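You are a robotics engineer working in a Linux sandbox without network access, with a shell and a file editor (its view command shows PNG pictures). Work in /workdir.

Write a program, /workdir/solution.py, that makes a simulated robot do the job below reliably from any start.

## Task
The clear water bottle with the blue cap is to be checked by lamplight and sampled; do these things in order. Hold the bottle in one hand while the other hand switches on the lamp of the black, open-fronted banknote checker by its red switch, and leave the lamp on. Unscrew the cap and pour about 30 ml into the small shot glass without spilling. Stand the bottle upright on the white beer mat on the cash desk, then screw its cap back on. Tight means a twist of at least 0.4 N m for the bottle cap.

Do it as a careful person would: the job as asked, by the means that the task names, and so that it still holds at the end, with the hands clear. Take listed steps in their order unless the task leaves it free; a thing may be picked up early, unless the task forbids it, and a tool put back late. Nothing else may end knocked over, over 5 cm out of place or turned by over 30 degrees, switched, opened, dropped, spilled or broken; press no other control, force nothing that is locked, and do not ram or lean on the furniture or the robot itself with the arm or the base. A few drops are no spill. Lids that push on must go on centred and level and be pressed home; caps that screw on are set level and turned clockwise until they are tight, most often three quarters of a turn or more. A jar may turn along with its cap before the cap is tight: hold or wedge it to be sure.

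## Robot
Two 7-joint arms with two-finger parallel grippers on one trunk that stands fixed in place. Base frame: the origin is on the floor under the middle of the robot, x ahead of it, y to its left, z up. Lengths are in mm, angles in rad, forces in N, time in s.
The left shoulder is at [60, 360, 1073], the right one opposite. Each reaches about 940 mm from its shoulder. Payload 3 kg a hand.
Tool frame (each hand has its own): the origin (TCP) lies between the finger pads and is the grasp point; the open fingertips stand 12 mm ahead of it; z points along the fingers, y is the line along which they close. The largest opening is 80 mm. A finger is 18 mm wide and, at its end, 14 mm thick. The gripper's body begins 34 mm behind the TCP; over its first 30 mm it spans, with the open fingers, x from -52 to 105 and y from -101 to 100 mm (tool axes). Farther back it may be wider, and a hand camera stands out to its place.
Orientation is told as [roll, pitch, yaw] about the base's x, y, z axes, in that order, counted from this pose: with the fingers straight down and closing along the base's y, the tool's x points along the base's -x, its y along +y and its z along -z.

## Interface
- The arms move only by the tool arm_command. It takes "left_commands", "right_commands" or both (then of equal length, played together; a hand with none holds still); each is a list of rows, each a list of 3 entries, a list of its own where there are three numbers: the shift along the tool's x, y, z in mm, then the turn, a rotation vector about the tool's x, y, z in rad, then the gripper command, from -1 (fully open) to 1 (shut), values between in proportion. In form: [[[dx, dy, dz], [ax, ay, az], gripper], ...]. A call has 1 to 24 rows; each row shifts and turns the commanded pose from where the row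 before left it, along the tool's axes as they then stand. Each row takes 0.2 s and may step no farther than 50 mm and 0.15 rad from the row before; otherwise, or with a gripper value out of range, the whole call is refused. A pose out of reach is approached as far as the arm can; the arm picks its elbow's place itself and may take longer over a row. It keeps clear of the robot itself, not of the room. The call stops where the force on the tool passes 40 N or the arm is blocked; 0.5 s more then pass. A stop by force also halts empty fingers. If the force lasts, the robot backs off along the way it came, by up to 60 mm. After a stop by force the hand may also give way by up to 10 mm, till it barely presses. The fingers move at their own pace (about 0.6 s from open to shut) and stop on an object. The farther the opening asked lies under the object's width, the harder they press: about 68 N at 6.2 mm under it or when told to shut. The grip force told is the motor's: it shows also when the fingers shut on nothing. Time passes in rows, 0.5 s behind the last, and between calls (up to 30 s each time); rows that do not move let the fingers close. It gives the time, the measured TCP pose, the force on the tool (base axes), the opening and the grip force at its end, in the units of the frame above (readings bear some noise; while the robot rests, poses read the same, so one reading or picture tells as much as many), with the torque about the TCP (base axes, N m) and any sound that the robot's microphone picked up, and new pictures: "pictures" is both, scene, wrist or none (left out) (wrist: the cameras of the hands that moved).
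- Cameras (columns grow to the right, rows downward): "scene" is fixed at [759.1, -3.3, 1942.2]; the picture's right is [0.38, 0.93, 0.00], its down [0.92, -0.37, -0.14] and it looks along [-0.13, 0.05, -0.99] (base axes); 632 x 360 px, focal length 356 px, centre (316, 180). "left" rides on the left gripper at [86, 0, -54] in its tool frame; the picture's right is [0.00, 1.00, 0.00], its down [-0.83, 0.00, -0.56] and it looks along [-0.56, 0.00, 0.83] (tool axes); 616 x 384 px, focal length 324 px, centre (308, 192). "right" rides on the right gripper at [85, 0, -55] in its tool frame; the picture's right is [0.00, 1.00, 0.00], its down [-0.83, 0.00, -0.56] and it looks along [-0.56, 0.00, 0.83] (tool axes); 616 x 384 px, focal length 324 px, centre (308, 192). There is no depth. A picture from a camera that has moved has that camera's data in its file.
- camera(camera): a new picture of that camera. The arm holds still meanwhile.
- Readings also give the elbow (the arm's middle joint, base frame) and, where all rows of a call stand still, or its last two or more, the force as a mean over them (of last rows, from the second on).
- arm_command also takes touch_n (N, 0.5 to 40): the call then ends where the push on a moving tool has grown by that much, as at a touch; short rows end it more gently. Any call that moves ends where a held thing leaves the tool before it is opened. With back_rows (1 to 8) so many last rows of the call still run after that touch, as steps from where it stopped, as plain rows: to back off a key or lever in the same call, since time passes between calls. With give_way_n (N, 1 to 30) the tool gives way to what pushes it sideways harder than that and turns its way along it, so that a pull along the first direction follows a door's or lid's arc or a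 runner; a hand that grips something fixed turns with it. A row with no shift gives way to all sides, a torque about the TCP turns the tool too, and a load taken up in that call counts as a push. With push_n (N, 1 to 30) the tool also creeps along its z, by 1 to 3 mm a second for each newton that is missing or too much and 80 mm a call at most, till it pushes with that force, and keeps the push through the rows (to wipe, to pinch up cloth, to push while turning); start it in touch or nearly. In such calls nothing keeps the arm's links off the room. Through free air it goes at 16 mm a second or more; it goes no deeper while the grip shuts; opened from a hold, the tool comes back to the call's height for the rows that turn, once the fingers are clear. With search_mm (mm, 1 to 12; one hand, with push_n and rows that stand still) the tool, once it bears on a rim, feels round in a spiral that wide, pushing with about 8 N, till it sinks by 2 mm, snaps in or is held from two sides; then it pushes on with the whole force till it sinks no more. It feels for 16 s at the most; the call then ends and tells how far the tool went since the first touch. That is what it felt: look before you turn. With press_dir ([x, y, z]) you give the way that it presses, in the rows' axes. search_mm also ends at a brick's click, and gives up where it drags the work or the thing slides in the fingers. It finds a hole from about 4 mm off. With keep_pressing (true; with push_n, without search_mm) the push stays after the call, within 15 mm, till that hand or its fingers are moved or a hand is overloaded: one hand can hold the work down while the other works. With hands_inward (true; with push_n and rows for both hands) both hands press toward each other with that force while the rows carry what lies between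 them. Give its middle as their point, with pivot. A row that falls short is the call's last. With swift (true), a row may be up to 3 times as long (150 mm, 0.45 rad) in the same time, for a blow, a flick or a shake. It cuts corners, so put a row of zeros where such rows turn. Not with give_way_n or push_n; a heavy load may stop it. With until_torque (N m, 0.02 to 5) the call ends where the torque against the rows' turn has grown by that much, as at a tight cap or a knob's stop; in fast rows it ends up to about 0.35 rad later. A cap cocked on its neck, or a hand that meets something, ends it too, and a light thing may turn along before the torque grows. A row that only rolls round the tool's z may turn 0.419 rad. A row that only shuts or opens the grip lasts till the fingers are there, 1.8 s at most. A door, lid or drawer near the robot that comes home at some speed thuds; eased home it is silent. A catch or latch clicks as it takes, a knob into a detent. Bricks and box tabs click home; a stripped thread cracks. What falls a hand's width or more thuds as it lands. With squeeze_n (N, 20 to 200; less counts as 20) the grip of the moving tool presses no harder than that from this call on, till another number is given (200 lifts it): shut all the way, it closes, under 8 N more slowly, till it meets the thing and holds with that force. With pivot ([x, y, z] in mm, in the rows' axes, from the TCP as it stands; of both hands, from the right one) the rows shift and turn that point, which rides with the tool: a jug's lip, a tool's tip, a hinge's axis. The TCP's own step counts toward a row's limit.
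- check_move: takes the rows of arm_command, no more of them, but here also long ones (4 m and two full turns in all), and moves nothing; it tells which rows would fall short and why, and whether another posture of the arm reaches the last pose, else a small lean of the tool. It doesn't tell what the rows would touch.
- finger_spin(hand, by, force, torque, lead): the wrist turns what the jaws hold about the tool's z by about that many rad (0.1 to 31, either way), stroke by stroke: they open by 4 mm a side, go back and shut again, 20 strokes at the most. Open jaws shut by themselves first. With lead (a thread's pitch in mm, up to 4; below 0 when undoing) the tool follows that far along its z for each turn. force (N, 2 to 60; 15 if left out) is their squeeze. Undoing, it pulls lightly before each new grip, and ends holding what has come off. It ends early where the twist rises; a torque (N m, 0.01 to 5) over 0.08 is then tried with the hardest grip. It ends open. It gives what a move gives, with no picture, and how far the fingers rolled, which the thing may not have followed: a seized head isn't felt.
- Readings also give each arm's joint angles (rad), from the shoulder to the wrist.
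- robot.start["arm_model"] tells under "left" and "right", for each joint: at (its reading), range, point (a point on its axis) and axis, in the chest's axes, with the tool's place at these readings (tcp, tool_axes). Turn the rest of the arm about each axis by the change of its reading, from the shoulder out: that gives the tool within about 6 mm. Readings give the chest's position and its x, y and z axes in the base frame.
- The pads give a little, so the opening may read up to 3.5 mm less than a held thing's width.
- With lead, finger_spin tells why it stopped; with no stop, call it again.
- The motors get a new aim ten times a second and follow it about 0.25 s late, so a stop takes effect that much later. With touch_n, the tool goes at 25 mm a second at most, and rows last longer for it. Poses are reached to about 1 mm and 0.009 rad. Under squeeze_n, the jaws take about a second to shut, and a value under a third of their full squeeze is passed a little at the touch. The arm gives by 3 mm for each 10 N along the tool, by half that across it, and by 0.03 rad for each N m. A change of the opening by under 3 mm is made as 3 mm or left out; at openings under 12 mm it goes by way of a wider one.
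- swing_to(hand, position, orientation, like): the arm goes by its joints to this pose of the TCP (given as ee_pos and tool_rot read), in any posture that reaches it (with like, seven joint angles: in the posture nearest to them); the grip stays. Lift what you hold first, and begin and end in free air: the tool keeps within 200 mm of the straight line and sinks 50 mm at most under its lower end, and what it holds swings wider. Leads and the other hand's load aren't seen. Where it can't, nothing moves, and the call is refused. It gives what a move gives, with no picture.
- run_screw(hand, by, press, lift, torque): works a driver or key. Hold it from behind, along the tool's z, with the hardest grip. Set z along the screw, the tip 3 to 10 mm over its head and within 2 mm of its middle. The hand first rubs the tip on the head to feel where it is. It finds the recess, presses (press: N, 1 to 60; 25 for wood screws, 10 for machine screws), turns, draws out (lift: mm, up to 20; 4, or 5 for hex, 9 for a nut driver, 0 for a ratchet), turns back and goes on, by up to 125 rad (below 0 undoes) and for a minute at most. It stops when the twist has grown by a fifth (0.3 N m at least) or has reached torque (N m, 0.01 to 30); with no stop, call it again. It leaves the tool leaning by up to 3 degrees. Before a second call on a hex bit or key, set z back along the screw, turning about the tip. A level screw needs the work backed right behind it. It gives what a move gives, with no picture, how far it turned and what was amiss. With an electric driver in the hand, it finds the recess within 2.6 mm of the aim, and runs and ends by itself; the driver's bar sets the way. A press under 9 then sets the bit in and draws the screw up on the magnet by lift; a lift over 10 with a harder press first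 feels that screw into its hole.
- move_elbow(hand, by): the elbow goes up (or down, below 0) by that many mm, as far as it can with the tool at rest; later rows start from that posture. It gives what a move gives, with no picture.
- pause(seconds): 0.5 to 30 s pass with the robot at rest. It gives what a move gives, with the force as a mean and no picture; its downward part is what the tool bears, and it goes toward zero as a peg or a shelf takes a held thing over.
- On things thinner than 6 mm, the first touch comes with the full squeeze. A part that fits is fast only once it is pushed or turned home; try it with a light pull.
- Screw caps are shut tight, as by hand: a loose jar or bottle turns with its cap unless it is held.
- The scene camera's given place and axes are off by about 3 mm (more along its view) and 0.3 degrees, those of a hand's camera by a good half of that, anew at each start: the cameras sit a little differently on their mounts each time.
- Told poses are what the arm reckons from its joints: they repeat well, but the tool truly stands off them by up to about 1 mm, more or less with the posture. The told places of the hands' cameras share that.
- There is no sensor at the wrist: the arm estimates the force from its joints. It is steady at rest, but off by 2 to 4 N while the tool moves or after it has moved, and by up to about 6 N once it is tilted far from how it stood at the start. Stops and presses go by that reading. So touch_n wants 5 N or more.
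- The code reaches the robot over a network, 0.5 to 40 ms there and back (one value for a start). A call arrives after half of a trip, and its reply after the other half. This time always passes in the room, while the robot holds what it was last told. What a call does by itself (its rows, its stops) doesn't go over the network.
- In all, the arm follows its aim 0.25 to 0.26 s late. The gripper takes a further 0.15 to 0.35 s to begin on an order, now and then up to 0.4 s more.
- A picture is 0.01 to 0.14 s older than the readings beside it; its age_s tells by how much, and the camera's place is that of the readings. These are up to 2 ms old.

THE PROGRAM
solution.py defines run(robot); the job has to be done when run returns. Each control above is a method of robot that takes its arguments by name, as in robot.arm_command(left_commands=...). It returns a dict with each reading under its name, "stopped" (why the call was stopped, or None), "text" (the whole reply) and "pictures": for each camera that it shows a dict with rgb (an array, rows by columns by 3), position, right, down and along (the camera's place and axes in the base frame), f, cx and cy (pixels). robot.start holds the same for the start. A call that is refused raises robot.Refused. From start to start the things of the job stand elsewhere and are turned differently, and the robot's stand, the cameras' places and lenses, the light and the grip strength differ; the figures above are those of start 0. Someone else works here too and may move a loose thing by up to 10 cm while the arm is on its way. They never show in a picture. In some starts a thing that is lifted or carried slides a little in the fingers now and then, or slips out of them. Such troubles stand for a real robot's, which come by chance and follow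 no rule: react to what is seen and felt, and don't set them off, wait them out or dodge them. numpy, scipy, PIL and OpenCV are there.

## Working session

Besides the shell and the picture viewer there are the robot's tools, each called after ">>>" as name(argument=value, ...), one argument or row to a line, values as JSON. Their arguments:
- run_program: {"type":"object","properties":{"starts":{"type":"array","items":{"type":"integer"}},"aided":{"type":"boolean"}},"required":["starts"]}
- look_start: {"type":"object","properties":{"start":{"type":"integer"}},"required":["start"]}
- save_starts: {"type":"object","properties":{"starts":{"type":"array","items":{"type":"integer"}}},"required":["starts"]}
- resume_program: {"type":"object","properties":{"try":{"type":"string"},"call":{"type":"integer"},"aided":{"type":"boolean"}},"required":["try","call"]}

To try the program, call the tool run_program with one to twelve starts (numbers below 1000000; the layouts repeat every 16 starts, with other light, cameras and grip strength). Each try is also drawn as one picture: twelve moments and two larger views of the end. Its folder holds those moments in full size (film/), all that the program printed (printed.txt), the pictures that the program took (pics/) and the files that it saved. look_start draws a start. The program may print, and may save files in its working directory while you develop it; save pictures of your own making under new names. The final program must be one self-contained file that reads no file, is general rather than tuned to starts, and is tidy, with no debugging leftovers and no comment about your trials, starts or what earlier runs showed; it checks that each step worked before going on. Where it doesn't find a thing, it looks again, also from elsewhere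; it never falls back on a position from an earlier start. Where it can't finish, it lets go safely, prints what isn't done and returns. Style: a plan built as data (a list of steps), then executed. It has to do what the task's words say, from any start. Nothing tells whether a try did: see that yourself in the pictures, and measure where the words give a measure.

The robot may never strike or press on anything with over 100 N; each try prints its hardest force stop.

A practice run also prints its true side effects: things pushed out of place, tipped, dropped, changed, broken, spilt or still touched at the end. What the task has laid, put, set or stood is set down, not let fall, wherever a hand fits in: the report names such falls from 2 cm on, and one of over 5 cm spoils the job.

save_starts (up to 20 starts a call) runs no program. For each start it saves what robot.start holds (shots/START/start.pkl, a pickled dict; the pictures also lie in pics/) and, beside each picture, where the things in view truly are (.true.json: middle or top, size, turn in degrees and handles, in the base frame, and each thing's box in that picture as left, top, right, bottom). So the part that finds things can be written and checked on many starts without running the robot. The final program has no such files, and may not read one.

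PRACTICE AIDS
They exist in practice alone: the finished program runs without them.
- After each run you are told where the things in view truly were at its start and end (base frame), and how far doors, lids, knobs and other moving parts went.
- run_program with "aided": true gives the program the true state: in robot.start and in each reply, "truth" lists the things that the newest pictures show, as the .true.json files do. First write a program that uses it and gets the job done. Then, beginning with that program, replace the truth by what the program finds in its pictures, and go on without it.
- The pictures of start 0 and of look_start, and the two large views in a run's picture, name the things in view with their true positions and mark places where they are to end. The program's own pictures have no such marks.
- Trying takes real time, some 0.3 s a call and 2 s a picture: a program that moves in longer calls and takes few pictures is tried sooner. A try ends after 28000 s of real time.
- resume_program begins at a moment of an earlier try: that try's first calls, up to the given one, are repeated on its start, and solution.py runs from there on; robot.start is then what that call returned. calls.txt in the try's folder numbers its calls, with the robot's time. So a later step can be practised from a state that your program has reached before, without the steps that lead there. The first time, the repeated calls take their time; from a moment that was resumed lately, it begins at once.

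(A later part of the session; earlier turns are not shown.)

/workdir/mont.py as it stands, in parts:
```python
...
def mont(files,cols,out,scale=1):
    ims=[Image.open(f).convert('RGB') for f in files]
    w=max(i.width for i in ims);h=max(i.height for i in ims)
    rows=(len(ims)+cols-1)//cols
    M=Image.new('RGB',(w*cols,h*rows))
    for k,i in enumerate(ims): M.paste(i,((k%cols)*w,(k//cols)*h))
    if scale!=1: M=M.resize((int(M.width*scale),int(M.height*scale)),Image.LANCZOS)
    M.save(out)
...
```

```bash
cd /workdir && ls && cat lib.py && cat vis.py && cat mont.py
```

```text
e1.py
e2.py
e3.py
e4.py
e5.py
e6.py
e7.py
kin.py
lib.py
mont.py
pics
runs
shots
solution.py
start0
t1.py
t2.py
t3.py
t4.py
t5.py
v
vis.py
import numpy as np, pickle
from scipy.spatial.transform import Rotation as Rot
np.set_printoptions(precision=2,suppress=True,linewidth=160)
R0=np.diag([-1.,1,-1])
def rv(v): return Rot.from_rotvec(np.array(v,float)).as_matrix()
def logR(R): return Rot.from_matrix(R).as_rotvec()
def rpy2R(r): return Rot.from_euler('xyz',r).as_matrix()@R0
def R2rpy(R): return Rot.from_matrix(R@R0.T).as_euler('xyz')
def side(az,up=1,dip=0):
    az=np.radians(az);dip=np.radians(dip)
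    z=np.array([np.cos(az)*np.cos(dip),np.sin(az)*np.cos(dip),-np.sin(dip)])
    x=up*np.array([np.cos(az)*np.sin(dip),np.sin(az)*np.sin(dip),np.cos(dip)])
    return np.c_[x,np.cross(z,x),z]
def down(az=0): return side(az,-1,90)
def campose(target,az,elev,dist):
    R=side(az,-1,elev+34.2)
    a=R@np.array([-.5625,0,.8267])
    return np.array(target,float)-dist*a-R@np.array([86,0,-54.]),R
class B:
    def __init__(s,robot):
        s.r=robot; s.last=robot.start; s.g={'left':-1,'right':-1}; s.n=0
    def pose(s,h): return np.array(s.last[h+'_ee_pos']),rpy2R(s.last[h+'_tool_rot'])
    def show(s,h,tag=''):
        l=s.last
        print(tag,'t',l['clock'],h,l[h+'_ee_pos'],l[h+'_tool_rot'],'F',l[h+'_ft_force'],'T',l[h+'_ft_torque'],'w',l[h+'_width'],l[h+'_grasp_force'],'q',l[h+'_joint angles'],l['stopped'] or '')
    def cmd(s,h,rows,**k):
        s.last=s.r.arm_command(**{h+'_commands':rows},**k); return s.last
    def go(s,h,p,R=None,g=None,step=45,turn=.14,**k):
        if g is not None: s.g[h]=g
        while True:
            p0,Ra=s.pose(h); Rb=Ra if R is None else R
            w=logR(Ra.T@Rb); d=np.array(p,float)-p0
            n=max(1,int(np.ceil(max(np.linalg.norm(d)/step,np.linalg.norm(w)/turn))))
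            rows=[[list(map(float,(Ra@rv(w*i/n)).T@d/n)),list(map(float,w/n)),s.g[h]] for i in range(min(n,24))]
            s.cmd(h,rows,**k)
            if n<=24 or s.last['stopped']: return s.last
    def grip(s,h,g,**k):
        s.g[h]=g; return s.cmd(h,[[[0,0,0],[0,0,0],g]],**k)
    def pic(s,c,name=None):
        r=s.r.camera(camera=c); p=r['pictures'][c]
        if name: pickle.dump((p,r.get('truth'),{k:v for k,v in s.last.items() if k!='pictures'}),open(name+'.pkl','wb'))
        return p
    def swing(s,h,p,R,like=None):
        k={} if like is None else {'like':list(map(float,like))}
        s.last=s.r.swing_to(hand=h,position=list(map(float,p)),orientation=list(map(float,R2rpy(R))),**k); return s.last
    def do(s,name,**k):
        s.last=getattr(s.r,name)(**k); return s.last
    def extra(s):
        skip=('clock','left_','right_','chest')
        print('   >>',[l for l in s.last['text'].split('\n') if not l.startswith(skip)])
def truth(r,*names):
    for t in r.get('truth') or []:
        if t['name'] in names: print('   TRUE',{k:v for k,v in t.items() if k not in('box','size','axis','pivot','moves','shut_open')})
def tdict(r): return {t['name']:t for t in r['truth']}
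Z=np.array([0,0,1.])
LIKE=[-0.3,0.55,0.5,2.0,1.8,1.0,0.6]
import numpy as np, cv2, pickle, json
from PIL import Image
def proj(p,X):
    d=np.asarray(X,float)-p['position']; z=d@np.asarray(p['along'])
    return np.stack([p['cx']+p['f']*(d@np.asarray(p['right']))/z,p['cy']+p['f']*(d@np.asarray(p['down']))/z],-1)
def ray(p,u,v):
    d=np.asarray(p['along'])+np.asarray(p['right'])*(u-p['cx'])/p['f']+np.asarray(p['down'])*(v-p['cy'])/p['f']; return d/np.linalg.norm(d)
def load(f):
    p=json.load(open(f.replace('.png','.json'))); p={k:np.array(v) for k,v in p.items()}; p['rgb']=np.array(Image.open(f).convert('RGB')); return p
def plane(p,o,ex,ey,xr,yr,s):
    xs=np.arange(xr[0],xr[1],1/s); ys=np.arange(yr[1],yr[0],-1/s)
    X=np.asarray(o,float)+xs[None,:,None]*ex+ys[:,None,None]*ey
    uv=(proj(p,X)-0.5).astype(np.float32)
    return cv2.remap(p['rgb'],uv[...,0],uv[...,1],cv2.INTER_CUBIC)
def upright(p,o,xr,yr,s,grid=10):
    d=np.asarray(o,float)-p['position']; d[2]=0; d/=np.linalg.norm(d)
    im=plane(p,o,np.array([d[1],-d[0],0]),np.array([0,0,1.]),xr,yr,s).copy()
    if grid:
        for z in range(int(np.ceil(yr[0]/grid))*grid,int(yr[1]),grid):
            y=int((yr[1]-z)*s); cv2.line(im,(0,y),(12,y),(0,255,255),1); cv2.putText(im,str(z),(14,y+4),0,.35,(0,255,255))
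        for x in range(int(np.ceil(xr[0]/grid))*grid,int(xr[1]),grid):
            u=int((x-xr[0])*s); cv2.line(im,(u,0),(u,10 if x else 20),(0,255,255),1)
    return im
def save(f,*ims):
    h=max(i.shape[0] for i in ims)
    Image.fromarray(np.hstack([np.pad(i,((0,h-i.shape[0]),(0,0),(0,0))) for i in ims])).save(f)
import sys
from PIL import Image
def mont(files,cols,out,scale=1):
    ims=[Image.open(f).convert('RGB') for f in files]
    w=max(i.width for i in ims);h=max(i.height for i in ims)
    rows=(len(ims)+cols-1)//cols
    M=Image.new('RGB',(w*cols,h*rows))
    for k,i in enumerate(ims): M.paste(i,((k%cols)*w,(k//cols)*h))
    if scale!=1: M=M.resize((int(M.width*scale),int(M.height*scale)),Image.LANCZOS)
    M.save(out)
if __name__=='__main__':
    mont(sys.argv[3:],int(sys.argv[2]),sys.argv[1])
```

```bash
cd /workdir && cat kin.py && cat e7.py && ls runs && ls runs/*
```

```text
import pickle, numpy as np
from scipy.spatial.transform import Rotation as Rot
R0=np.diag([-1.,1,-1])
def rpy2R(r): return Rot.from_euler('xyz',r).as_matrix()@R0
def R2rpy(R): return Rot.from_matrix(R@R0.T).as_euler('xyz')
def rv(v): return Rot.from_rotvec(v).as_matrix()
def rod(a,t):
    K=np.array([[0,-a[2],a[1]],[a[2],0,-a[0]],[-a[1],a[0],0]])
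    return np.eye(3)+np.sin(t)*K+(1-np.cos(t))*K@K
class Arm:
    def __init__(s,st,side):
        m=st['arm_model'][side]
        s.at=np.array(m['at']); s.ax=np.array(m['axis']); s.ax/=np.linalg.norm(s.ax,axis=1)[:,None]
        s.pt=np.array(m['point'])+st['chest position']; s.rng=np.array(m['range'])
        s.tcp=np.array(m['tcp'])+st['chest position']; s.R=Rot.from_matrix(np.array(m['tool_axes']).T).as_matrix()
    def fk(s,q):
        R=np.eye(3);t=np.zeros(3);A=[];P=[]
        for i in range(7):
            A.append(R@s.ax[i]);P.append(R@s.pt[i]+t)
            Ri=rod(s.ax[i],q[i]-s.at[i]); t=t+R@(s.pt[i]-Ri@s.pt[i]); R=R@Ri
        return R@s.tcp+t,R@s.R,np.array(A),np.array(P)
    def ik(s,p,R,q0,it=80,w=0.1):
        q=np.array(q0,float);mid=s.rng.mean(1);half=(s.rng[:,1]-s.rng[:,0])/2
        for k in range(it):
            pp,RR,A,P=s.fk(q)
            e=np.r_[(p-pp)/300,Rot.from_matrix(R@RR.T).as_rotvec()]
            J=np.r_[np.cross(A,pp-P).T/300,A.T]
            Ji=J.T@np.linalg.inv(J@J.T+1e-3*np.eye(6))
            g=-((q-mid)/half)**7*w*(k<it-10)
            dq=Ji@e+(np.eye(7)-Ji@J)@g
            n=np.abs(dq).max()
            if n>0.3:dq*=0.3/n
            q=np.clip(q+dq,s.rng[:,0],s.rng[:,1])
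            if n<1e-4:break
        pp,RR,A,P=s.fk(q)
        return q,np.linalg.norm(p-pp)+300*np.linalg.norm(Rot.from_matrix(R@RR.T).as_rotvec())
    def margin(s,q): return np.minimum(q-s.rng[:,0],s.rng[:,1]-q).min()
def side(az,up=1,dip=0):
    z=np.array([np.cos(az)*np.cos(dip),np.sin(az)*np.cos(dip),-np.sin(dip)])
    x=up*np.array([np.cos(az)*np.sin(dip),np.sin(az)*np.sin(dip),np.cos(dip)])
    return np.c_[x,np.cross(z,x),z]
st=pickle.load(open('/workdir/shots/0/start.pkl','rb'))
L=Arm(st,'left');Rr=Arm(st,'right')
np.set_printoptions(precision=2,suppress=True,linewidth=160)
def spheres(arm,q):
    p,R,A,P=arm.fk(q); W=P[4]; hub=A[5]; f=W-P[3]; f/=np.linalg.norm(f)
    a5=A[4]*np.sign(A[4]@f)
    if arm is L: hub=-hub
    off=P[6]-W-107*R[:,2]
    S=[(P[3],65),(W-220*a5,58),(W-150*a5+55*hub,45),(W-80*a5+85*hub,40),(W+80*hub,55),(W+50*hub,55),(W,52),(W+off,52),(W+off-35*R[:,2],48),(W+off+70*R[:,2],52)]
    for y in (-75,-40,0,40,75): S.append((p+R@[0,y,-62],33))
    S.append((p+R@[86,0,-54],26))
    return S
def run(robot):
    b=B(robot)
    R=side(-60)
    b.swing('left',[600,150,1300],R,LIKE); b.show('left')
    c=np.array([600,150,1300.])-90*R[:,2]
    p,S=campose(c,30,0,380); b.go('right',p,S); b.show('right'); b.pic('right','a')
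    p,S=campose(c,90,0,380); b.go('right',p,S); b.show('right'); b.pic('right','b')
002_start2
003_start0
004_start0
005_start0
006_start0
007_start0
008_start0
runs/002_start2:
calls.txt
film
film.png
l1.pkl
l2.pkl
pics
printed.txt
r1.pkl
r2.pkl
r3.pkl
solution.py

runs/003_start0:
c1.pkl
c2.pkl
c3.pkl
calls.txt
film
film.png
pics
printed.txt
s1.pkl
solution.py

runs/004_start0:
calls.txt
film
film.png
g0.pkl
g1.pkl
pics
printed.txt
solution.py
u1.pkl
u2.pkl

runs/005_start0:
calls.txt
film
film.png
g0.pkl
g1.pkl
pics
printed.txt
solution.py
t72.pkl
t74.pkl
t75.pkl
t76.pkl
t77.pkl
t78.pkl
t79.pkl

runs/006_start0:
calls.txt
end.pkl
film
film.png
g0.pkl
p0.pkl
p1.pkl
p2.pkl
p3.pkl
p4.pkl
pics
printed.txt
solution.py
t0.pkl
t1.pkl
t2.pkl
t3.pkl
t4.pkl

runs/007_start0:
calls.txt
end.pkl
end2.pkl
film
film.png
g0.pkl
p0.pkl
p1.pkl
p2.pkl
p3.pkl
p4.pkl
pics
printed.txt
solution.py
t0.pkl
t1.pkl
t2.pkl
t3.pkl
t4.pkl

runs/008_start0:
a.pkl
b.pkl
calls.txt
film
film.png
pics
printed.txt
solution.py
```

View /workdir/start0/pics/000_scene.png

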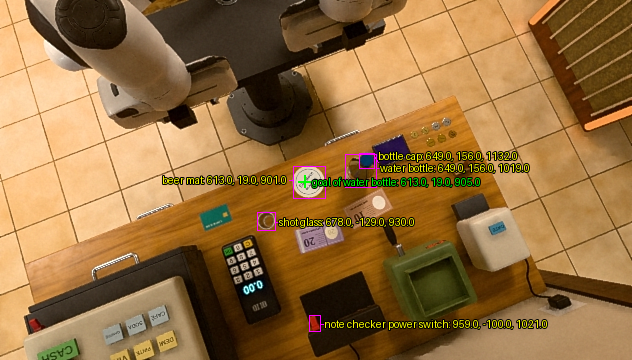

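```bash
cd /workdir && cat e3.py e4.py e6.py && cat shots/0/pics/000_scene.true.json | head -c 3000; python3 -c "
from mont import mont
mont(['shots/%d/pics/000_%s.png'%(i,c) for i in (0,2,11) for c in ('scene','left','right')],3,'v/m0.png')"
```

```text
def run(robot):
    b=B(robot); b.g={'left':1,'right':1}
    b.do('finger_spin',hand='right',by=-12,force=30,lead=-3); b.show('right','spin'); b.extra()
    truth(robot.camera(camera='right'),'water bottle','bottle cap')
    p,R=b.pose('right')
    b.go('right',p+[0,0,25],step=5,touch_n=8); b.show('right','up'); b.extra()
    b.pic('right','u1'); truth(robot.camera(camera='scene'),'water bottle','bottle cap')
    if b.last['stopped']: return
    b.go('right',p+[0,0,50]); b.pic('right','u2')
    r=robot.camera(camera='scene'); T=tdict(r); gl=np.array(T['shot glass']['centre'])
    b.go('right',[470,-200,1250],down(10)); b.show('right')
    p,R=campose(gl+[0,0,25],20,18,190)
    b.go('right',p+[0,0,100],R); b.go('right',p,R); b.show('right','view'); b.extra()
    b.pic('right','g0')
    al=np.radians(-105); dv=np.array([np.cos(al),np.sin(al),0]); ax=np.cross(Z,dv)
    def pose(th):
        t=np.radians(th); R=rv(ax*t)@side(-85)
        zc=max(990,918+238*np.cos(t)+34*np.sin(t))
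        mouth=np.array([gl[0],gl[1],zc])-dv*(10+max(0,65-th))
        return mouth-120*R[:,0]-3*R[:,2],R
    for th in (0,20,40,55,65,70):
        b.go('left',*pose(th),step=25,turn=.08); b.show('left','tilt%d'%th); b.extra()
    truth(robot.camera(camera='scene'),'water bottle','shot glass')
    b.pic('right','g1')
def run(robot):
    b=B(robot); b.g={'left':1,'right':1}
    r=robot.camera(camera='scene'); T=tdict(r); gl=np.array(T['shot glass']['centre'])
    b.swing('right',[500,-250,1280],down(20),[0.1,-0.1,0.2,1.7,0,1.6,0]); b.show('right')
    p,R=campose(gl+[0,0,25],25,18,170)
    b.go('right',p+[0,0,100],R); b.go('right',p,R); b.show('right','view'); b.extra()
    b.pic('right','g0')
    al=np.radians(-105); dv=np.array([np.cos(al),np.sin(al),0]); ax=np.cross(Z,dv)
    def pose(th):
        t=np.radians(th); R=rv(ax*t)@side(-85)
        zc=max(990,918+238*np.cos(t)+34*np.sin(t))
        mouth=np.array([gl[0],gl[1],zc])-dv*(10+max(0,65-th))
        return mouth-120*R[:,0]-3*R[:,2],R
    for th in (0,20,40,55,65,70):
        b.go('left',*pose(th),step=25,turn=.08)
    b.pic('right','g1')
    for th in (72,74,75,76,77,78,79):
        b.go('left',*pose(th),step=25,turn=.08); p,R=b.pose('left'); print(th,np.degrees(np.arccos(R[2,0])).round(2),p,b.last['clock'],b.last['left_ft_force'],b.last['left_ft_torque']); b.extra()
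        b.pic('right','t%d'%th)
import time
def run(robot):
    b=B(robot); b.g={'left':1,'right':1}
    b.do('pause',seconds=0.5)
    gl=np.array([698,-93,930.])
    p,R=campose(gl+[0,0,52],25,4,165)
    b.go('right',p,R)
    al=np.radians(-105); dv=np.array([np.cos(al),np.sin(al),0]); ax=np.cross(Z,dv)
    p,R=b.pose('left'); b.go('left',p+dv*13-8*Z)
    b.pic('right','g0')
    for i in range(5):
        p,R=b.pose('left')
        piv=np.array([120,0,3.])-12*R.T@Z
        b.cmd('left',[[[0,0,0],list(map(float,R.T@ax*np.radians(.6))),1]],pivot=list(map(float,piv)))
        p,R=b.pose('left'); print(i,np.degrees(np.arccos(R[2,0])).round(2),p+R@piv,b.last['clock']); b.extra()
        b.pic('right','t%d'%i)
        time.sleep(1); b.pic('right','p%d'%i)
    b.cmd('left',[[[0,0,0],list(map(float,-R.T@ax*np.radians(4))),1]],pivot=list(map(float,piv))); b.extra()
    b.pic('right','end')
    time.sleep(2); b.pic('right','end2')
{"time_s": 0.0, "things": [{"name": "water bottle", "centre": [649.0, 156.0, 1019.0], "size": [70.0, 70.0, 238.0], "yaw": 84.0, "tilt": 0, "foot_top_z": [900.0, 1138.0], "box": [345, 154, 376, 187]}, {"name": "note checker power switch", "centre": [959.0, -100.0, 1021.0], "handles": [[951.0, -100.0, 1017.0]], "moves": "turns", "axis": [0.0, 1.0, 0.0], "pivot": [973.0, -100.0, 1027.0], "now": -25.0, "shut_open": [-25.0, 25.0], "box": [309, 315, 320, 331]}, {"name": "shot glass", "centre": [678.0, -129.0, 930.0], "size": [48.0, 46.0, 60.0], "yaw": 59.0, "tilt": 0, "foot_top_z": [900.0, 960.0], "box": [257, 212, 275, 230]}, {"name": "beer mat", "centre": [613.0, 19.0, 901.0], "size": [94.0, 89.0, 2.0], "yaw": 118.0, "tilt": 0, "foot_top_z": [900.0, 902.0], "box": [293, 166, 325, 198]}, {"name": "bottle cap", "centre": [649.0, 156.0, 1132.0], "size": [33.0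, 33.0, 18.0], "yaw": 84.0, "tilt": 0, "foot_top_z": [1123.0, 1141.0], "box": [359, 153, 374, 168]}]}
```

View /workdir/v/m0.png

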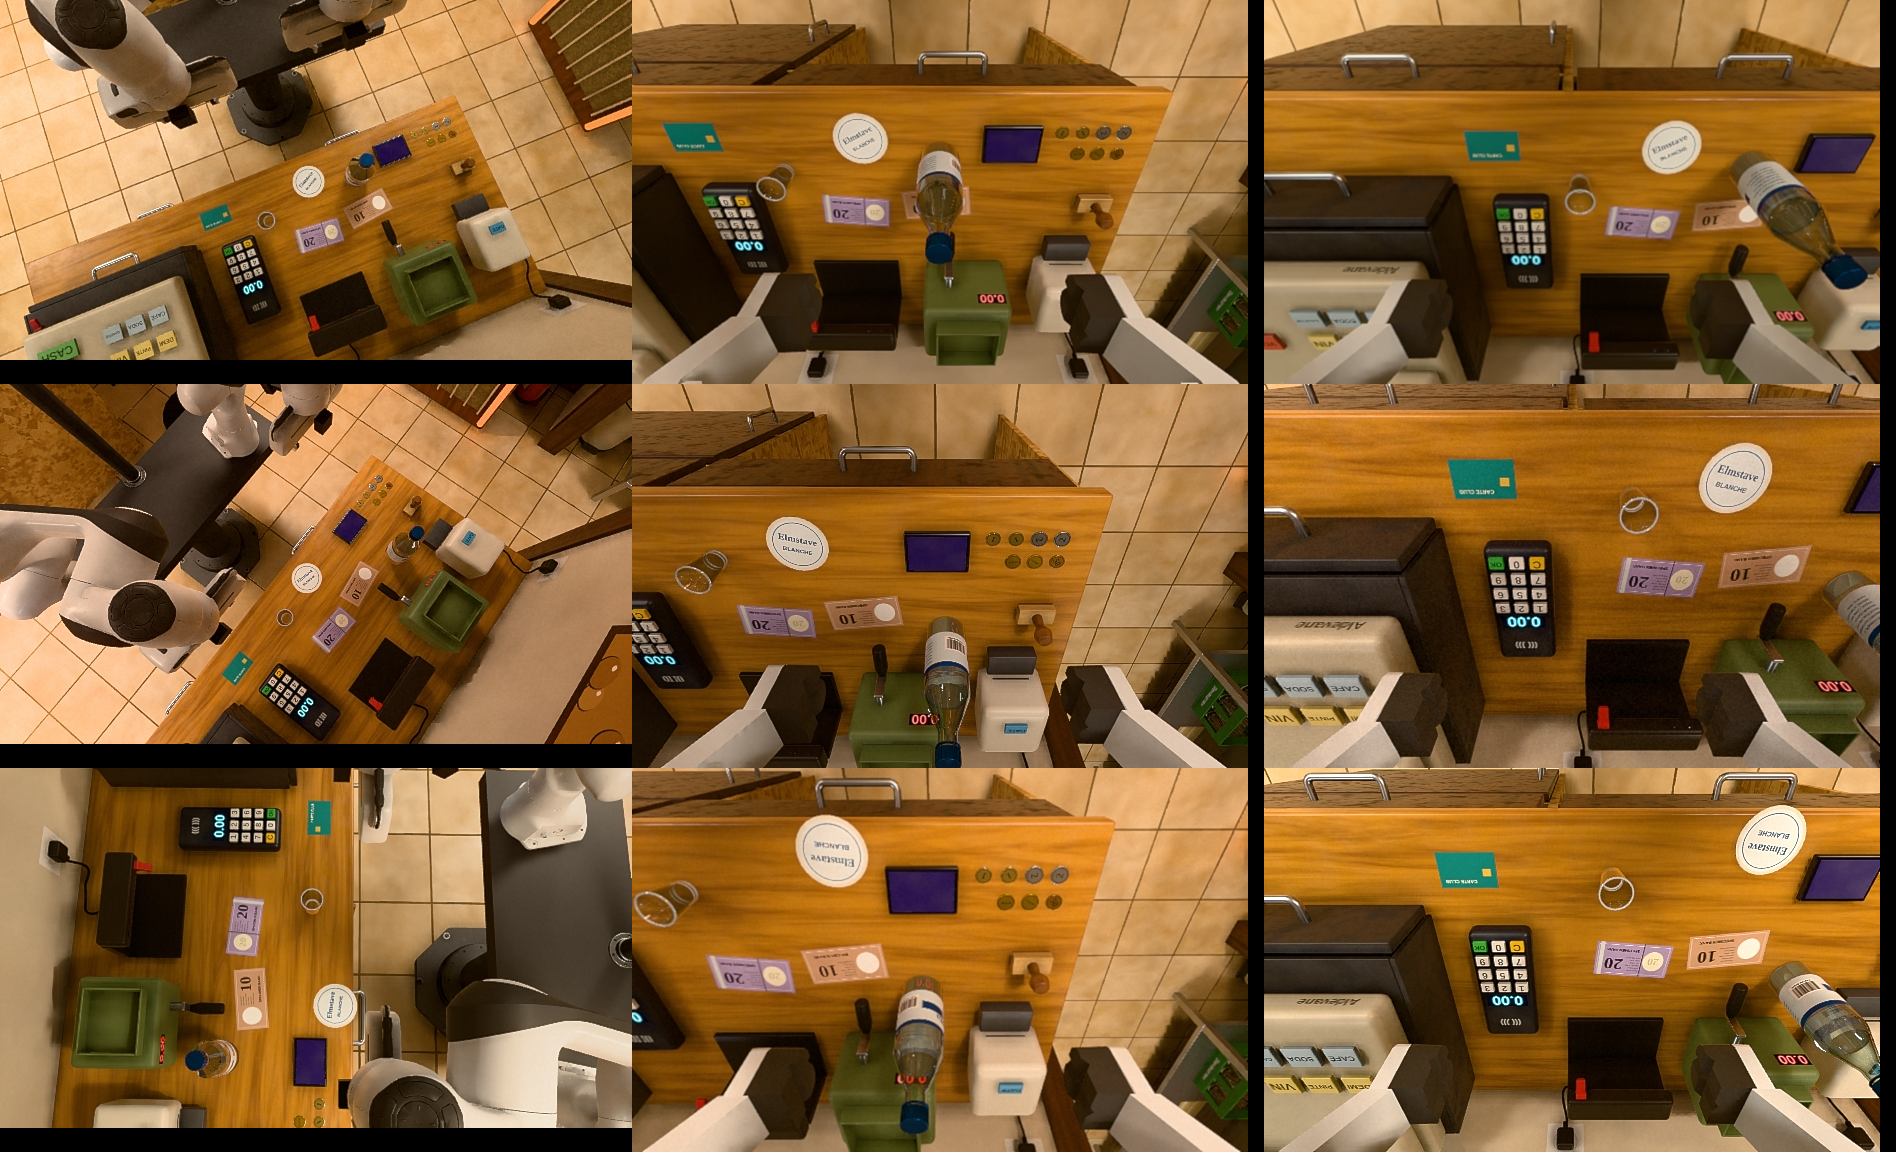

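```bash
cd /workdir && cat e2.py e5.py; cat runs/003_start0/printed.txt | cut -c1-420; cat runs/004_start0/printed.txt | cut -c1-600
```

```text
def run(robot):
    b=B(robot); T=tdict(robot.start)
    bt=np.array(T['water bottle']['centre']); gl=np.array(T['shot glass']['centre']); sw=np.array(T['note checker power switch']['handles'][0])
    az=np.degrees(np.arctan2(bt[1]-360,bt[0]-60))-35
    R=side(az); G=np.array([bt[0],bt[1],1018.])-3*R[:,2]
    b.swing('left',G-110*R[:,2]+[0,0,150],R,LIKE); b.show('left','swung'); b.extra()
    b.go('left',G-110*R[:,2],R); b.show('left','pre'); truth(robot.camera(camera='left'),'water bottle')
    b.go('left',G,R,step=20); b.show('left','at')
    b.grip('left',1,squeeze_n=60); b.show('left','grip'); b.extra(); truth(robot.camera(camera='left'),'water bottle')
    b.go('left',G+[0,0,90],R,step=20); b.show('left','lift')
    R=side(-70); H=np.array([700,sw[1]+190,1108.])
    b.go('left',H,R,step=25); b.show('left','hold')
    Rs=side(10,-1,32)
    p=sw+[-4,0,-22]-10*Rs[:,2]
    b.go('right',p+[-80,0,60],Rs,g=1); b.show('right','presw')
    b.go('right',p+[-30,0,0],Rs); b.go('right',p,Rs);b.show('right','sw'); b.pic('right','s1')
    b.go('right',p+[0,0,36],Rs,step=5,touch_n=15); b.show('right','flip'); b.extra(); truth(robot.camera(camera='right'),'note checker power switch')
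    b.go('right',p+[-80,0,60],Rs); truth(robot.camera(camera='right'),'note checker power switch')
    b.go('right',[600,-200,1280],down(0),g=-1); b.show('right')
    R=side(-80); H=np.array([620,30,1060.])
    b.go('left',H,R,step=25); b.show('left','station')
    r=robot.camera(camera='scene'); truth(r,'water bottle','bottle cap')
    c=np.array(tdict(r)['bottle cap']['centre'])
    b.go('right',c+[0,0,70],down(30)); b.show('right','overcap'); b.extra(); b.pic('right','c1')
    b.go('right',c+[0,0,5],down(30),step=20); b.show('right','atcap'); b.pic('right','c2')
    b.grip('right',1,squeeze_n=60); b.show('right','capgrip'); b.show('left'); b.pic('right','c3')
    for i in range(6):
        b.cmd('right',[[[0,0,-0.12],[0,0,-0.25],1]]*2); b.show('right','turn')
    b.extra()
    r=robot.camera(camera='right'); truth(r,'water bottle','bottle cap')
import time
def run(robot):
    b=B(robot); b.g={'left':1,'right':1}
    b.do('pause',seconds=0.5)
    gl=np.array([698,-93,930.])
    p,R=campose(gl+[0,0,65],25,4,165)
    b.go('right',p,R); b.show('right','view'); b.extra()
    b.pic('right','g0')
    al=np.radians(-105); dv=np.array([np.cos(al),np.sin(al),0]); ax=np.cross(Z,dv)
    for i in range(5):
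        p,R=b.pose('left')
        piv=np.array([120,0,3.])-12*R.T@Z
        b.cmd('left',[[[0,0,0],list(map(float,R.T@ax*np.radians(.7))),1]],pivot=list(map(float,piv)))
        p,R=b.pose('left'); print(i,np.degrees(np.arccos(R[2,0])).round(2),p+R@piv,b.last['clock'],b.last['left_ft_force'],b.last['left_ft_torque']); b.extra()
        b.pic('right','t%d'%i)
        b.do('pause',seconds=1); p,R=b.pose('left'); print(np.degrees(np.arccos(R[2,0])).round(2)); b.pic('right','p%d'%i)
    b.cmd('left',[[[0,0,0],list(map(float,-R.T@ax*np.radians(4))),1]],pivot=list(map(float,piv))); b.extra()
    b.pic('right','end')
    truth(robot.camera(camera='scene'),'water bottle','shot glass')
solution.py:62: UserWarning: Gimbal lock detected. Setting third angle to zero since it is not possible to uniquely determine all angles.
  b.swing('left',G-110*R[:,2]+[0,0,150],R,LIKE); b.show('left','swung'); b.extra()
swung t 3.3 left [582.8, 247.4, 1168.2] [-3.002, 1.571, -0.803] F [0.5, -2.2, -0.2] T [-0.08, -0.61, -0.47] w 80.0 0.0 q [0.113, -0.269, -0.152, 2.498, 1.939, 1.093, 0.805] 
   >> []
pre t 4.7 left [582.1, 247.7, 1017.7] [-2.443, 1.567, -0.246] F [-0.3, -1.2, 0.4] T [-0.05, -0.49, -0.38] w 80.0 0.1 q [0.096, 0.065, -0.185, 2.541, 2.053, 1.318, 0.473] 
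   TRUE {'name': 'water bottle', 'centre': [649.0, 156.0, 1019.0], 'yaw': 84.0, 'tilt': 0, 'foot_top_z': [900.0, 1138.0]}
at t 6.7 left [647.9, 158.4, 1017.2] [0.594, 1.566, 2.788] F [1.8, -0.7, -1.4] T [-0.24, -0.61, -0.6] w 80.0 0.2 q [0.202, 0.222, -0.073, 2.309, 2.231, 1.173, 0.485] 
grip t 7.8 left [647.8, 158.4, 1017.5] [0.131, 1.567, 2.327] F [1.4, -1.0, -1.4] T [-0.21, -0.7, -0.58] w 67.6 61.2 q [0.202, 0.222, -0.073, 2.309, 2.231, 1.173, 0.483] 
   >> ["left joints allow a turn about the tool's z of: [4.189, -1.571]"]
   TRUE {'name': 'water bottle', 'centre': [650.0, 156.0, 1019.0], 'yaw': 84.0, 'tilt': 0, 'foot_top_z': [900.0, 1138.0]}
lift t 9.4 left [647.3, 158.6, 1107.6] [-0.799, 1.571, 1.394] F [1.2, -1.0, -6.1] T [-0.13, -0.79, -0.43] w 67.6 60.8 q [0.211, 0.038, -0.061, 2.299, 2.168, 1.044, 0.639] 
hold t 11.5 left [700.8, 91.0, 1109.3] [-1.559, 1.567, 0.369] F [-1.8, 0.5, -5.9] T [-0.06, -0.67, -0.24] w 67.6 61.0 q [0.222, 0.291, -0.037, 1.972, 1.946, 1.168, 0.799] 
presw t 15.0 right [857.4, -101.0, 1061.0] [0.0, -1.018, 0.178] F [-0.7, -1.7, 0.2] T [0.25, -0.23, -0.02] w 0.0 51.2 q [0.433, 0.689, -0.248, 1.487, -0.705, -0.047, 0.871] 
sw t 16.7 right [939.2, -102.1, 999.7] [-0.001, -1.007, 0.174] F [-1.6, -1.4, -0.6] T [0.19, -0.35, 0.09] w 0.0 51.3 q [0.241, 1.091, 0.014, 0.939, -0.586, 0.124, 0.611] 
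flip t 18.9 right [938.8, -101.4, 1033.7] [-0.009, -1.016, 0.182] F [-1.6, -0.1, -2.9] T [0.22, -0.29, -0.19] w 0.0 52.0 q [0.234, 1.035, 0.035, 0.96, -0.578, 0.155, 0.583] 
   >> ["right joints allow a turn about the tool's z of: [2.269, -4.363]", 'the right forearm leant on something, up to 7 N', 'heard: click']
   TRUE {'name': 'note checker power switch', 'centre': [962.0, -99.0, 1037.0], 'handles': [[954.0, -99.0, 1041.0]], 'now': 25.0}
   TRUE {'name': 'note checker power switch', 'centre': [953.0, -98.0, 1033.0], 'handles': [[944.0, -98.0, 1037.0]], 'now': 24.9}
 t 22.4 right [598.4, -199.0, 1280.4] [-0.002, -0.007, -0.002] F [-0.5, -1.7, -0.2] T [0.26, -0.19, -0.08] w 79.6 0.0 q [0.037, 0.035, 0.262, 1.489, -0.012, 1.613, 0.3] 
station t 24.9 left [619.4, 30.0, 1059.3] [1.606, 1.564, -2.939] F [-1.2, 0.9, -5.6] T [-0.24, -0.53, -0.22] w 67.6 61.2 q [0.257, 0.283, 0.026, 2.114, 1.908, 1.267, 0.7] 
   TRUE {'name': 'water bottle', 'centre': [620.0, 27.0, 1061.0], 'yaw': 57.0, 'tilt': 0, 'foot_top_z': [941.0, 1180.0]}
   TRUE {'name': 'bottle cap', 'centre': [621.0, 28.0, 1174.0], 'yaw': 57.0, 'tilt': 0, 'foot_top_z': [1165.0, 1183.0]}
overcap t 27.4 right [622.5, 26.4, 1243.2] [0.002, 0.003, 0.518] F [0.6, -0.1, 0.2] T [0.04, -0.01, -0.1] w 79.6 0.0 q [0.37, 0.552, 0.41, 0.873, -0.213, 1.754, 0.168] 
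   >> ["right joints allow a turn about the tool's z of: [1.92, -4.014]"]
atcap t 29.6 right [620.2, 29.4, 1178.4] [-0.005, 0.0, 0.527] F [2.0, -2.2, 0.0] T [0.51, 0.06, -0.03] w 79.6 0.1 q [0.314, 0.454, 0.415, 1.203, -0.183, 1.52, 0.171] 
capgrip t 31.8 right [621.1, 29.3, 1178.7] [-0.005, 0.0, 0.529] F [1.7, -2.0, 0.2] T [0.46, -0.03, 0.01] w 31.4 60.4 q [0.314, 0.457, 0.414, 1.197, -0.185, 1.522, 0.169] 
 t 31.8 left [619.6, 30.2, 1059.6] [1.696, 1.564, -2.848] F [-1.0, 0.6, -5.4] T [-0.16, -0.48, -0.33] w 67.6 59.8 q [0.257, 0.283, 0.026, 2.112, 1.906, 1.269, 0.698] 
turn t 32.8 right [620.6, 29.2, 1179.0] [-0.003, 0.004, 1.026] F [0.8, -0.5, 0.2] T [0.25, 0.04, -0.19] w 31.4 60.0 q [0.272, 0.464, 0.475, 1.197, -0.211, 1.527, -0.314] 
turn t 33.7 right [620.4, 29.2, 1179.4] [0.002, 0.002, 1.529] F [1.6, -1.2, 1.6] T [0.26, 0.0, -0.09] w 31.4 60.1 q [0.229, 0.476, 0.539, 1.196, -0.237, 1.532, -0.801] 
turn t 34.7 right [620.5, 29.4, 1179.2] [0.012, 0.003, 2.03] F [1.6, -2.1, 2.0] T [-0.04, 0.31, -0.05] w 31.4 60.0 q [0.195, 0.501, 0.6, 1.173, -0.274, 1.559, -1.286] 
turn t 35.6 right [620.2, 29.2, 1179.6] [0.01, 0.002, 2.527] F [-0.1, -2.3, 3.3] T [0.07, 0.34, -0.17] w 31.4 60.3 q [0.129, 0.522, 0.707, 1.176, -0.333, 1.564, -1.756] 
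turn t 36.6 right [619.9, 29.3, 1179.9] [0.014, -0.003, 3.028] F [0.7, -2.2, 1.1] T [0.01, 0.08, -0.04] w 31.4 60.3 q [0.094, 0.543, 0.771, 1.168, -0.375, 1.58, -2.238] 
turn t 37.5 right [620.0, 29.1, 1180.0] [0.012, -0.002, -2.752] F [2.7, -2.0, 3.7] T [-0.09, 0.18, -0.09] w 31.4 60.8 q [0.049, 0.557, 0.841, 1.18, -0.415, 1.576, -2.721] 
   >> ["right joints allow a turn about the tool's z of: [4.887, -1.047]"]
   TRUE {'name': 'water bottle', 'centre': [620.0, 28.0, 1061.0], 'yaw': 58.0, 'tilt': 1, 'foot_top_z': [941.0, 1180.0]}
   TRUE {'name': 'bottle cap', 'centre': [620.0, 29.0, 1176.0], 'yaw': -132.0, 'tilt': 0, 'foot_top_z': [1167.0, 1185.0]}
spin t 55.6 right [620.5, 29.4, 1187.1] [0.005, -0.001, -2.056] F [0.3, -1.2, -0.2] T [0.23, -0.12, -0.18] w 31.5 26.3 q [0.038, 0.569, 0.871, 1.157, -0.431, 1.593, -3.412] it has come off its thread and is still held
   >> ['fingers rolled: -3.84', 'strokes: 2', 'stopped: it has come off its thread and is still held']
   TRUE {'name': 'water bottle', 'centre': [620.0, 28.0, 1061.0], 'yaw': 57.0, 'tilt': 1, 'foot_top_z': [941.0, 1181.0]}
   TRUE {'name': 'bottle cap', 'centre': [620.0, 29.0, 1183.0], 'yaw': 88.0, 'tilt': 1, 'foot_top_z': [1174.0, 1193.0]}
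up t 57.2 right [620.6, 29.1, 1212.2] [0.005, -0.001, -2.056] F [1.3, -0.2, -2.3] T [0.22, 0.19, -0.22] w 31.4 52.7 q [0.084, 0.588, 0.86, 1.049, -0.443, 1.674, -3.423] 
   >> ["right joints allow a turn about the tool's z of: [5.585, -0.175]"]
   TRUE {'name': 'water bottle', 'centre': [620.0, 28.0, 1061.0], 'yaw': 57.0, 'tilt': 1, 'foot_top_z': [941.0, 1181.0]}
   TRUE {'name': 'bottle cap', 'centre': [620.0, 29.0, 1209.0], 'yaw': 88.0, 'tilt': 1, 'foot_top_z': [1199.0, 1218.0]}
 t 60.1 right [579.8, -33.3, 1241.4] [0.003, -0.003, -1.45] F [1.1, -0.6, 1.3] T [0.24, -0.02, -0.04] w 31.4 52.6 q [-0.202, 1.325, 2.227, 1.279, -1.494, 2.262, -3.644] 
view t 61.6 right [580.2, -32.4, 1240.6] [0.003, -0.003, -1.452] F [0.5, -1.2, 1.3] T [0.24, -0.16, 0.05] w 31.4 52.9 q [-0.201, 1.325, 2.224, 1.278, -1.496, 2.26, -3.646] 
   >> ['right hand out of reach, approached as far as the arm can: row 1 (row 1: joint 7 at its end (1 is at the shoulder); short by 17.0 mm and 0.14 rad)', "right joints allow a turn about the tool's z of: [5.76, 0.0]"]
tilt0 t 63.2 left [717.5, -17.8, 1036.1] [1.295, 1.567, 2.955] F [-1.8, 0.0, -5.4] T [-0.17, -0.49, -0.16] w 67.6 60.4 q [0.272, 0.634, 0.035, 1.635, 1.813, 1.262, 0.836] 
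   >> ["left joints allow a turn about the tool's z of: [4.538, -1.222]"]
tilt20 t 64.8 left [722.7, 2.5, 1041.1] [-0.356, 1.22, 1.304] F [-0.8, -0.8, -6.5] T [-0.37, -0.58, -0.11] w 67.6 60.6 q [0.361, 0.543, -0.058, 1.635, 1.546, 1.061, 0.92] 
   >> ["left joints allow a turn about the tool's z of: [4.538, -1.047]"]
tilt40 t 66.3 left [726.1, 18.1, 1032.7] [-0.351, 0.873, 1.3] F [-1.4, -0.5, -5.1] T [-0.12, -0.43, -0.07] w 67.6 60.1 q [0.475, 0.504, -0.148, 1.634, 1.236, 0.888, 1.04] 
   >> ["left joints allow a turn about the tool's z of: [4.712, -1.047]"]
tilt55 t 68.0 left [728.1, 22.4, 1015.3] [-0.349, 0.613, 1.316] F [0.1, 0.0, -4.4] T [-0.12, -0.21, -0.21] w 67.6 60.2 q [0.51, 0.503, -0.129, 1.648, 0.937, 0.724, 1.194] 
   >> ["left joints allow a turn about the tool's z of: [5.934, -0.698]"]
tilt65 t 69.2 left [728.5, 24.0, 1001.4] [-0.344, 0.434, 1.311] F [-0.4, -0.1, -4.1] T [-0.23, -0.24, -0.16] w 67.6 60.7 q [0.599, 0.522, -0.204, 1.649, 0.747, 0.67, 1.306] 
   >> ["left joints allow a turn about the tool's z of: [5.934, -0.873]"]
tilt70 t 70.1 left [729.2, 26.7, 993.2] [-0.356, 0.346, 1.306] F [0.3, -1.0, -4.6] T [-0.09, -0.28, -0.19] w 67.6 60.4 q [0.646, 0.532, -0.246, 1.66, 0.66, 0.63, 1.351] 
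   >> ["left joints allow a turn about the tool's z of: [5.934, -0.698]"]
   TRUE {'name': 'water bottle', 'centre': [730.0, 25.0, 991.0], 'yaw': 25.0, 'tilt': 70, 'foot_top_z': [907.0, 1076.0]}
   TRUE {'name': 'shot glass', 'centre': [698.0, -93.0, 930.0], 'yaw': 61.0, 'tilt': 0, 'foot_top_z': [900.0, 960.0]}
```

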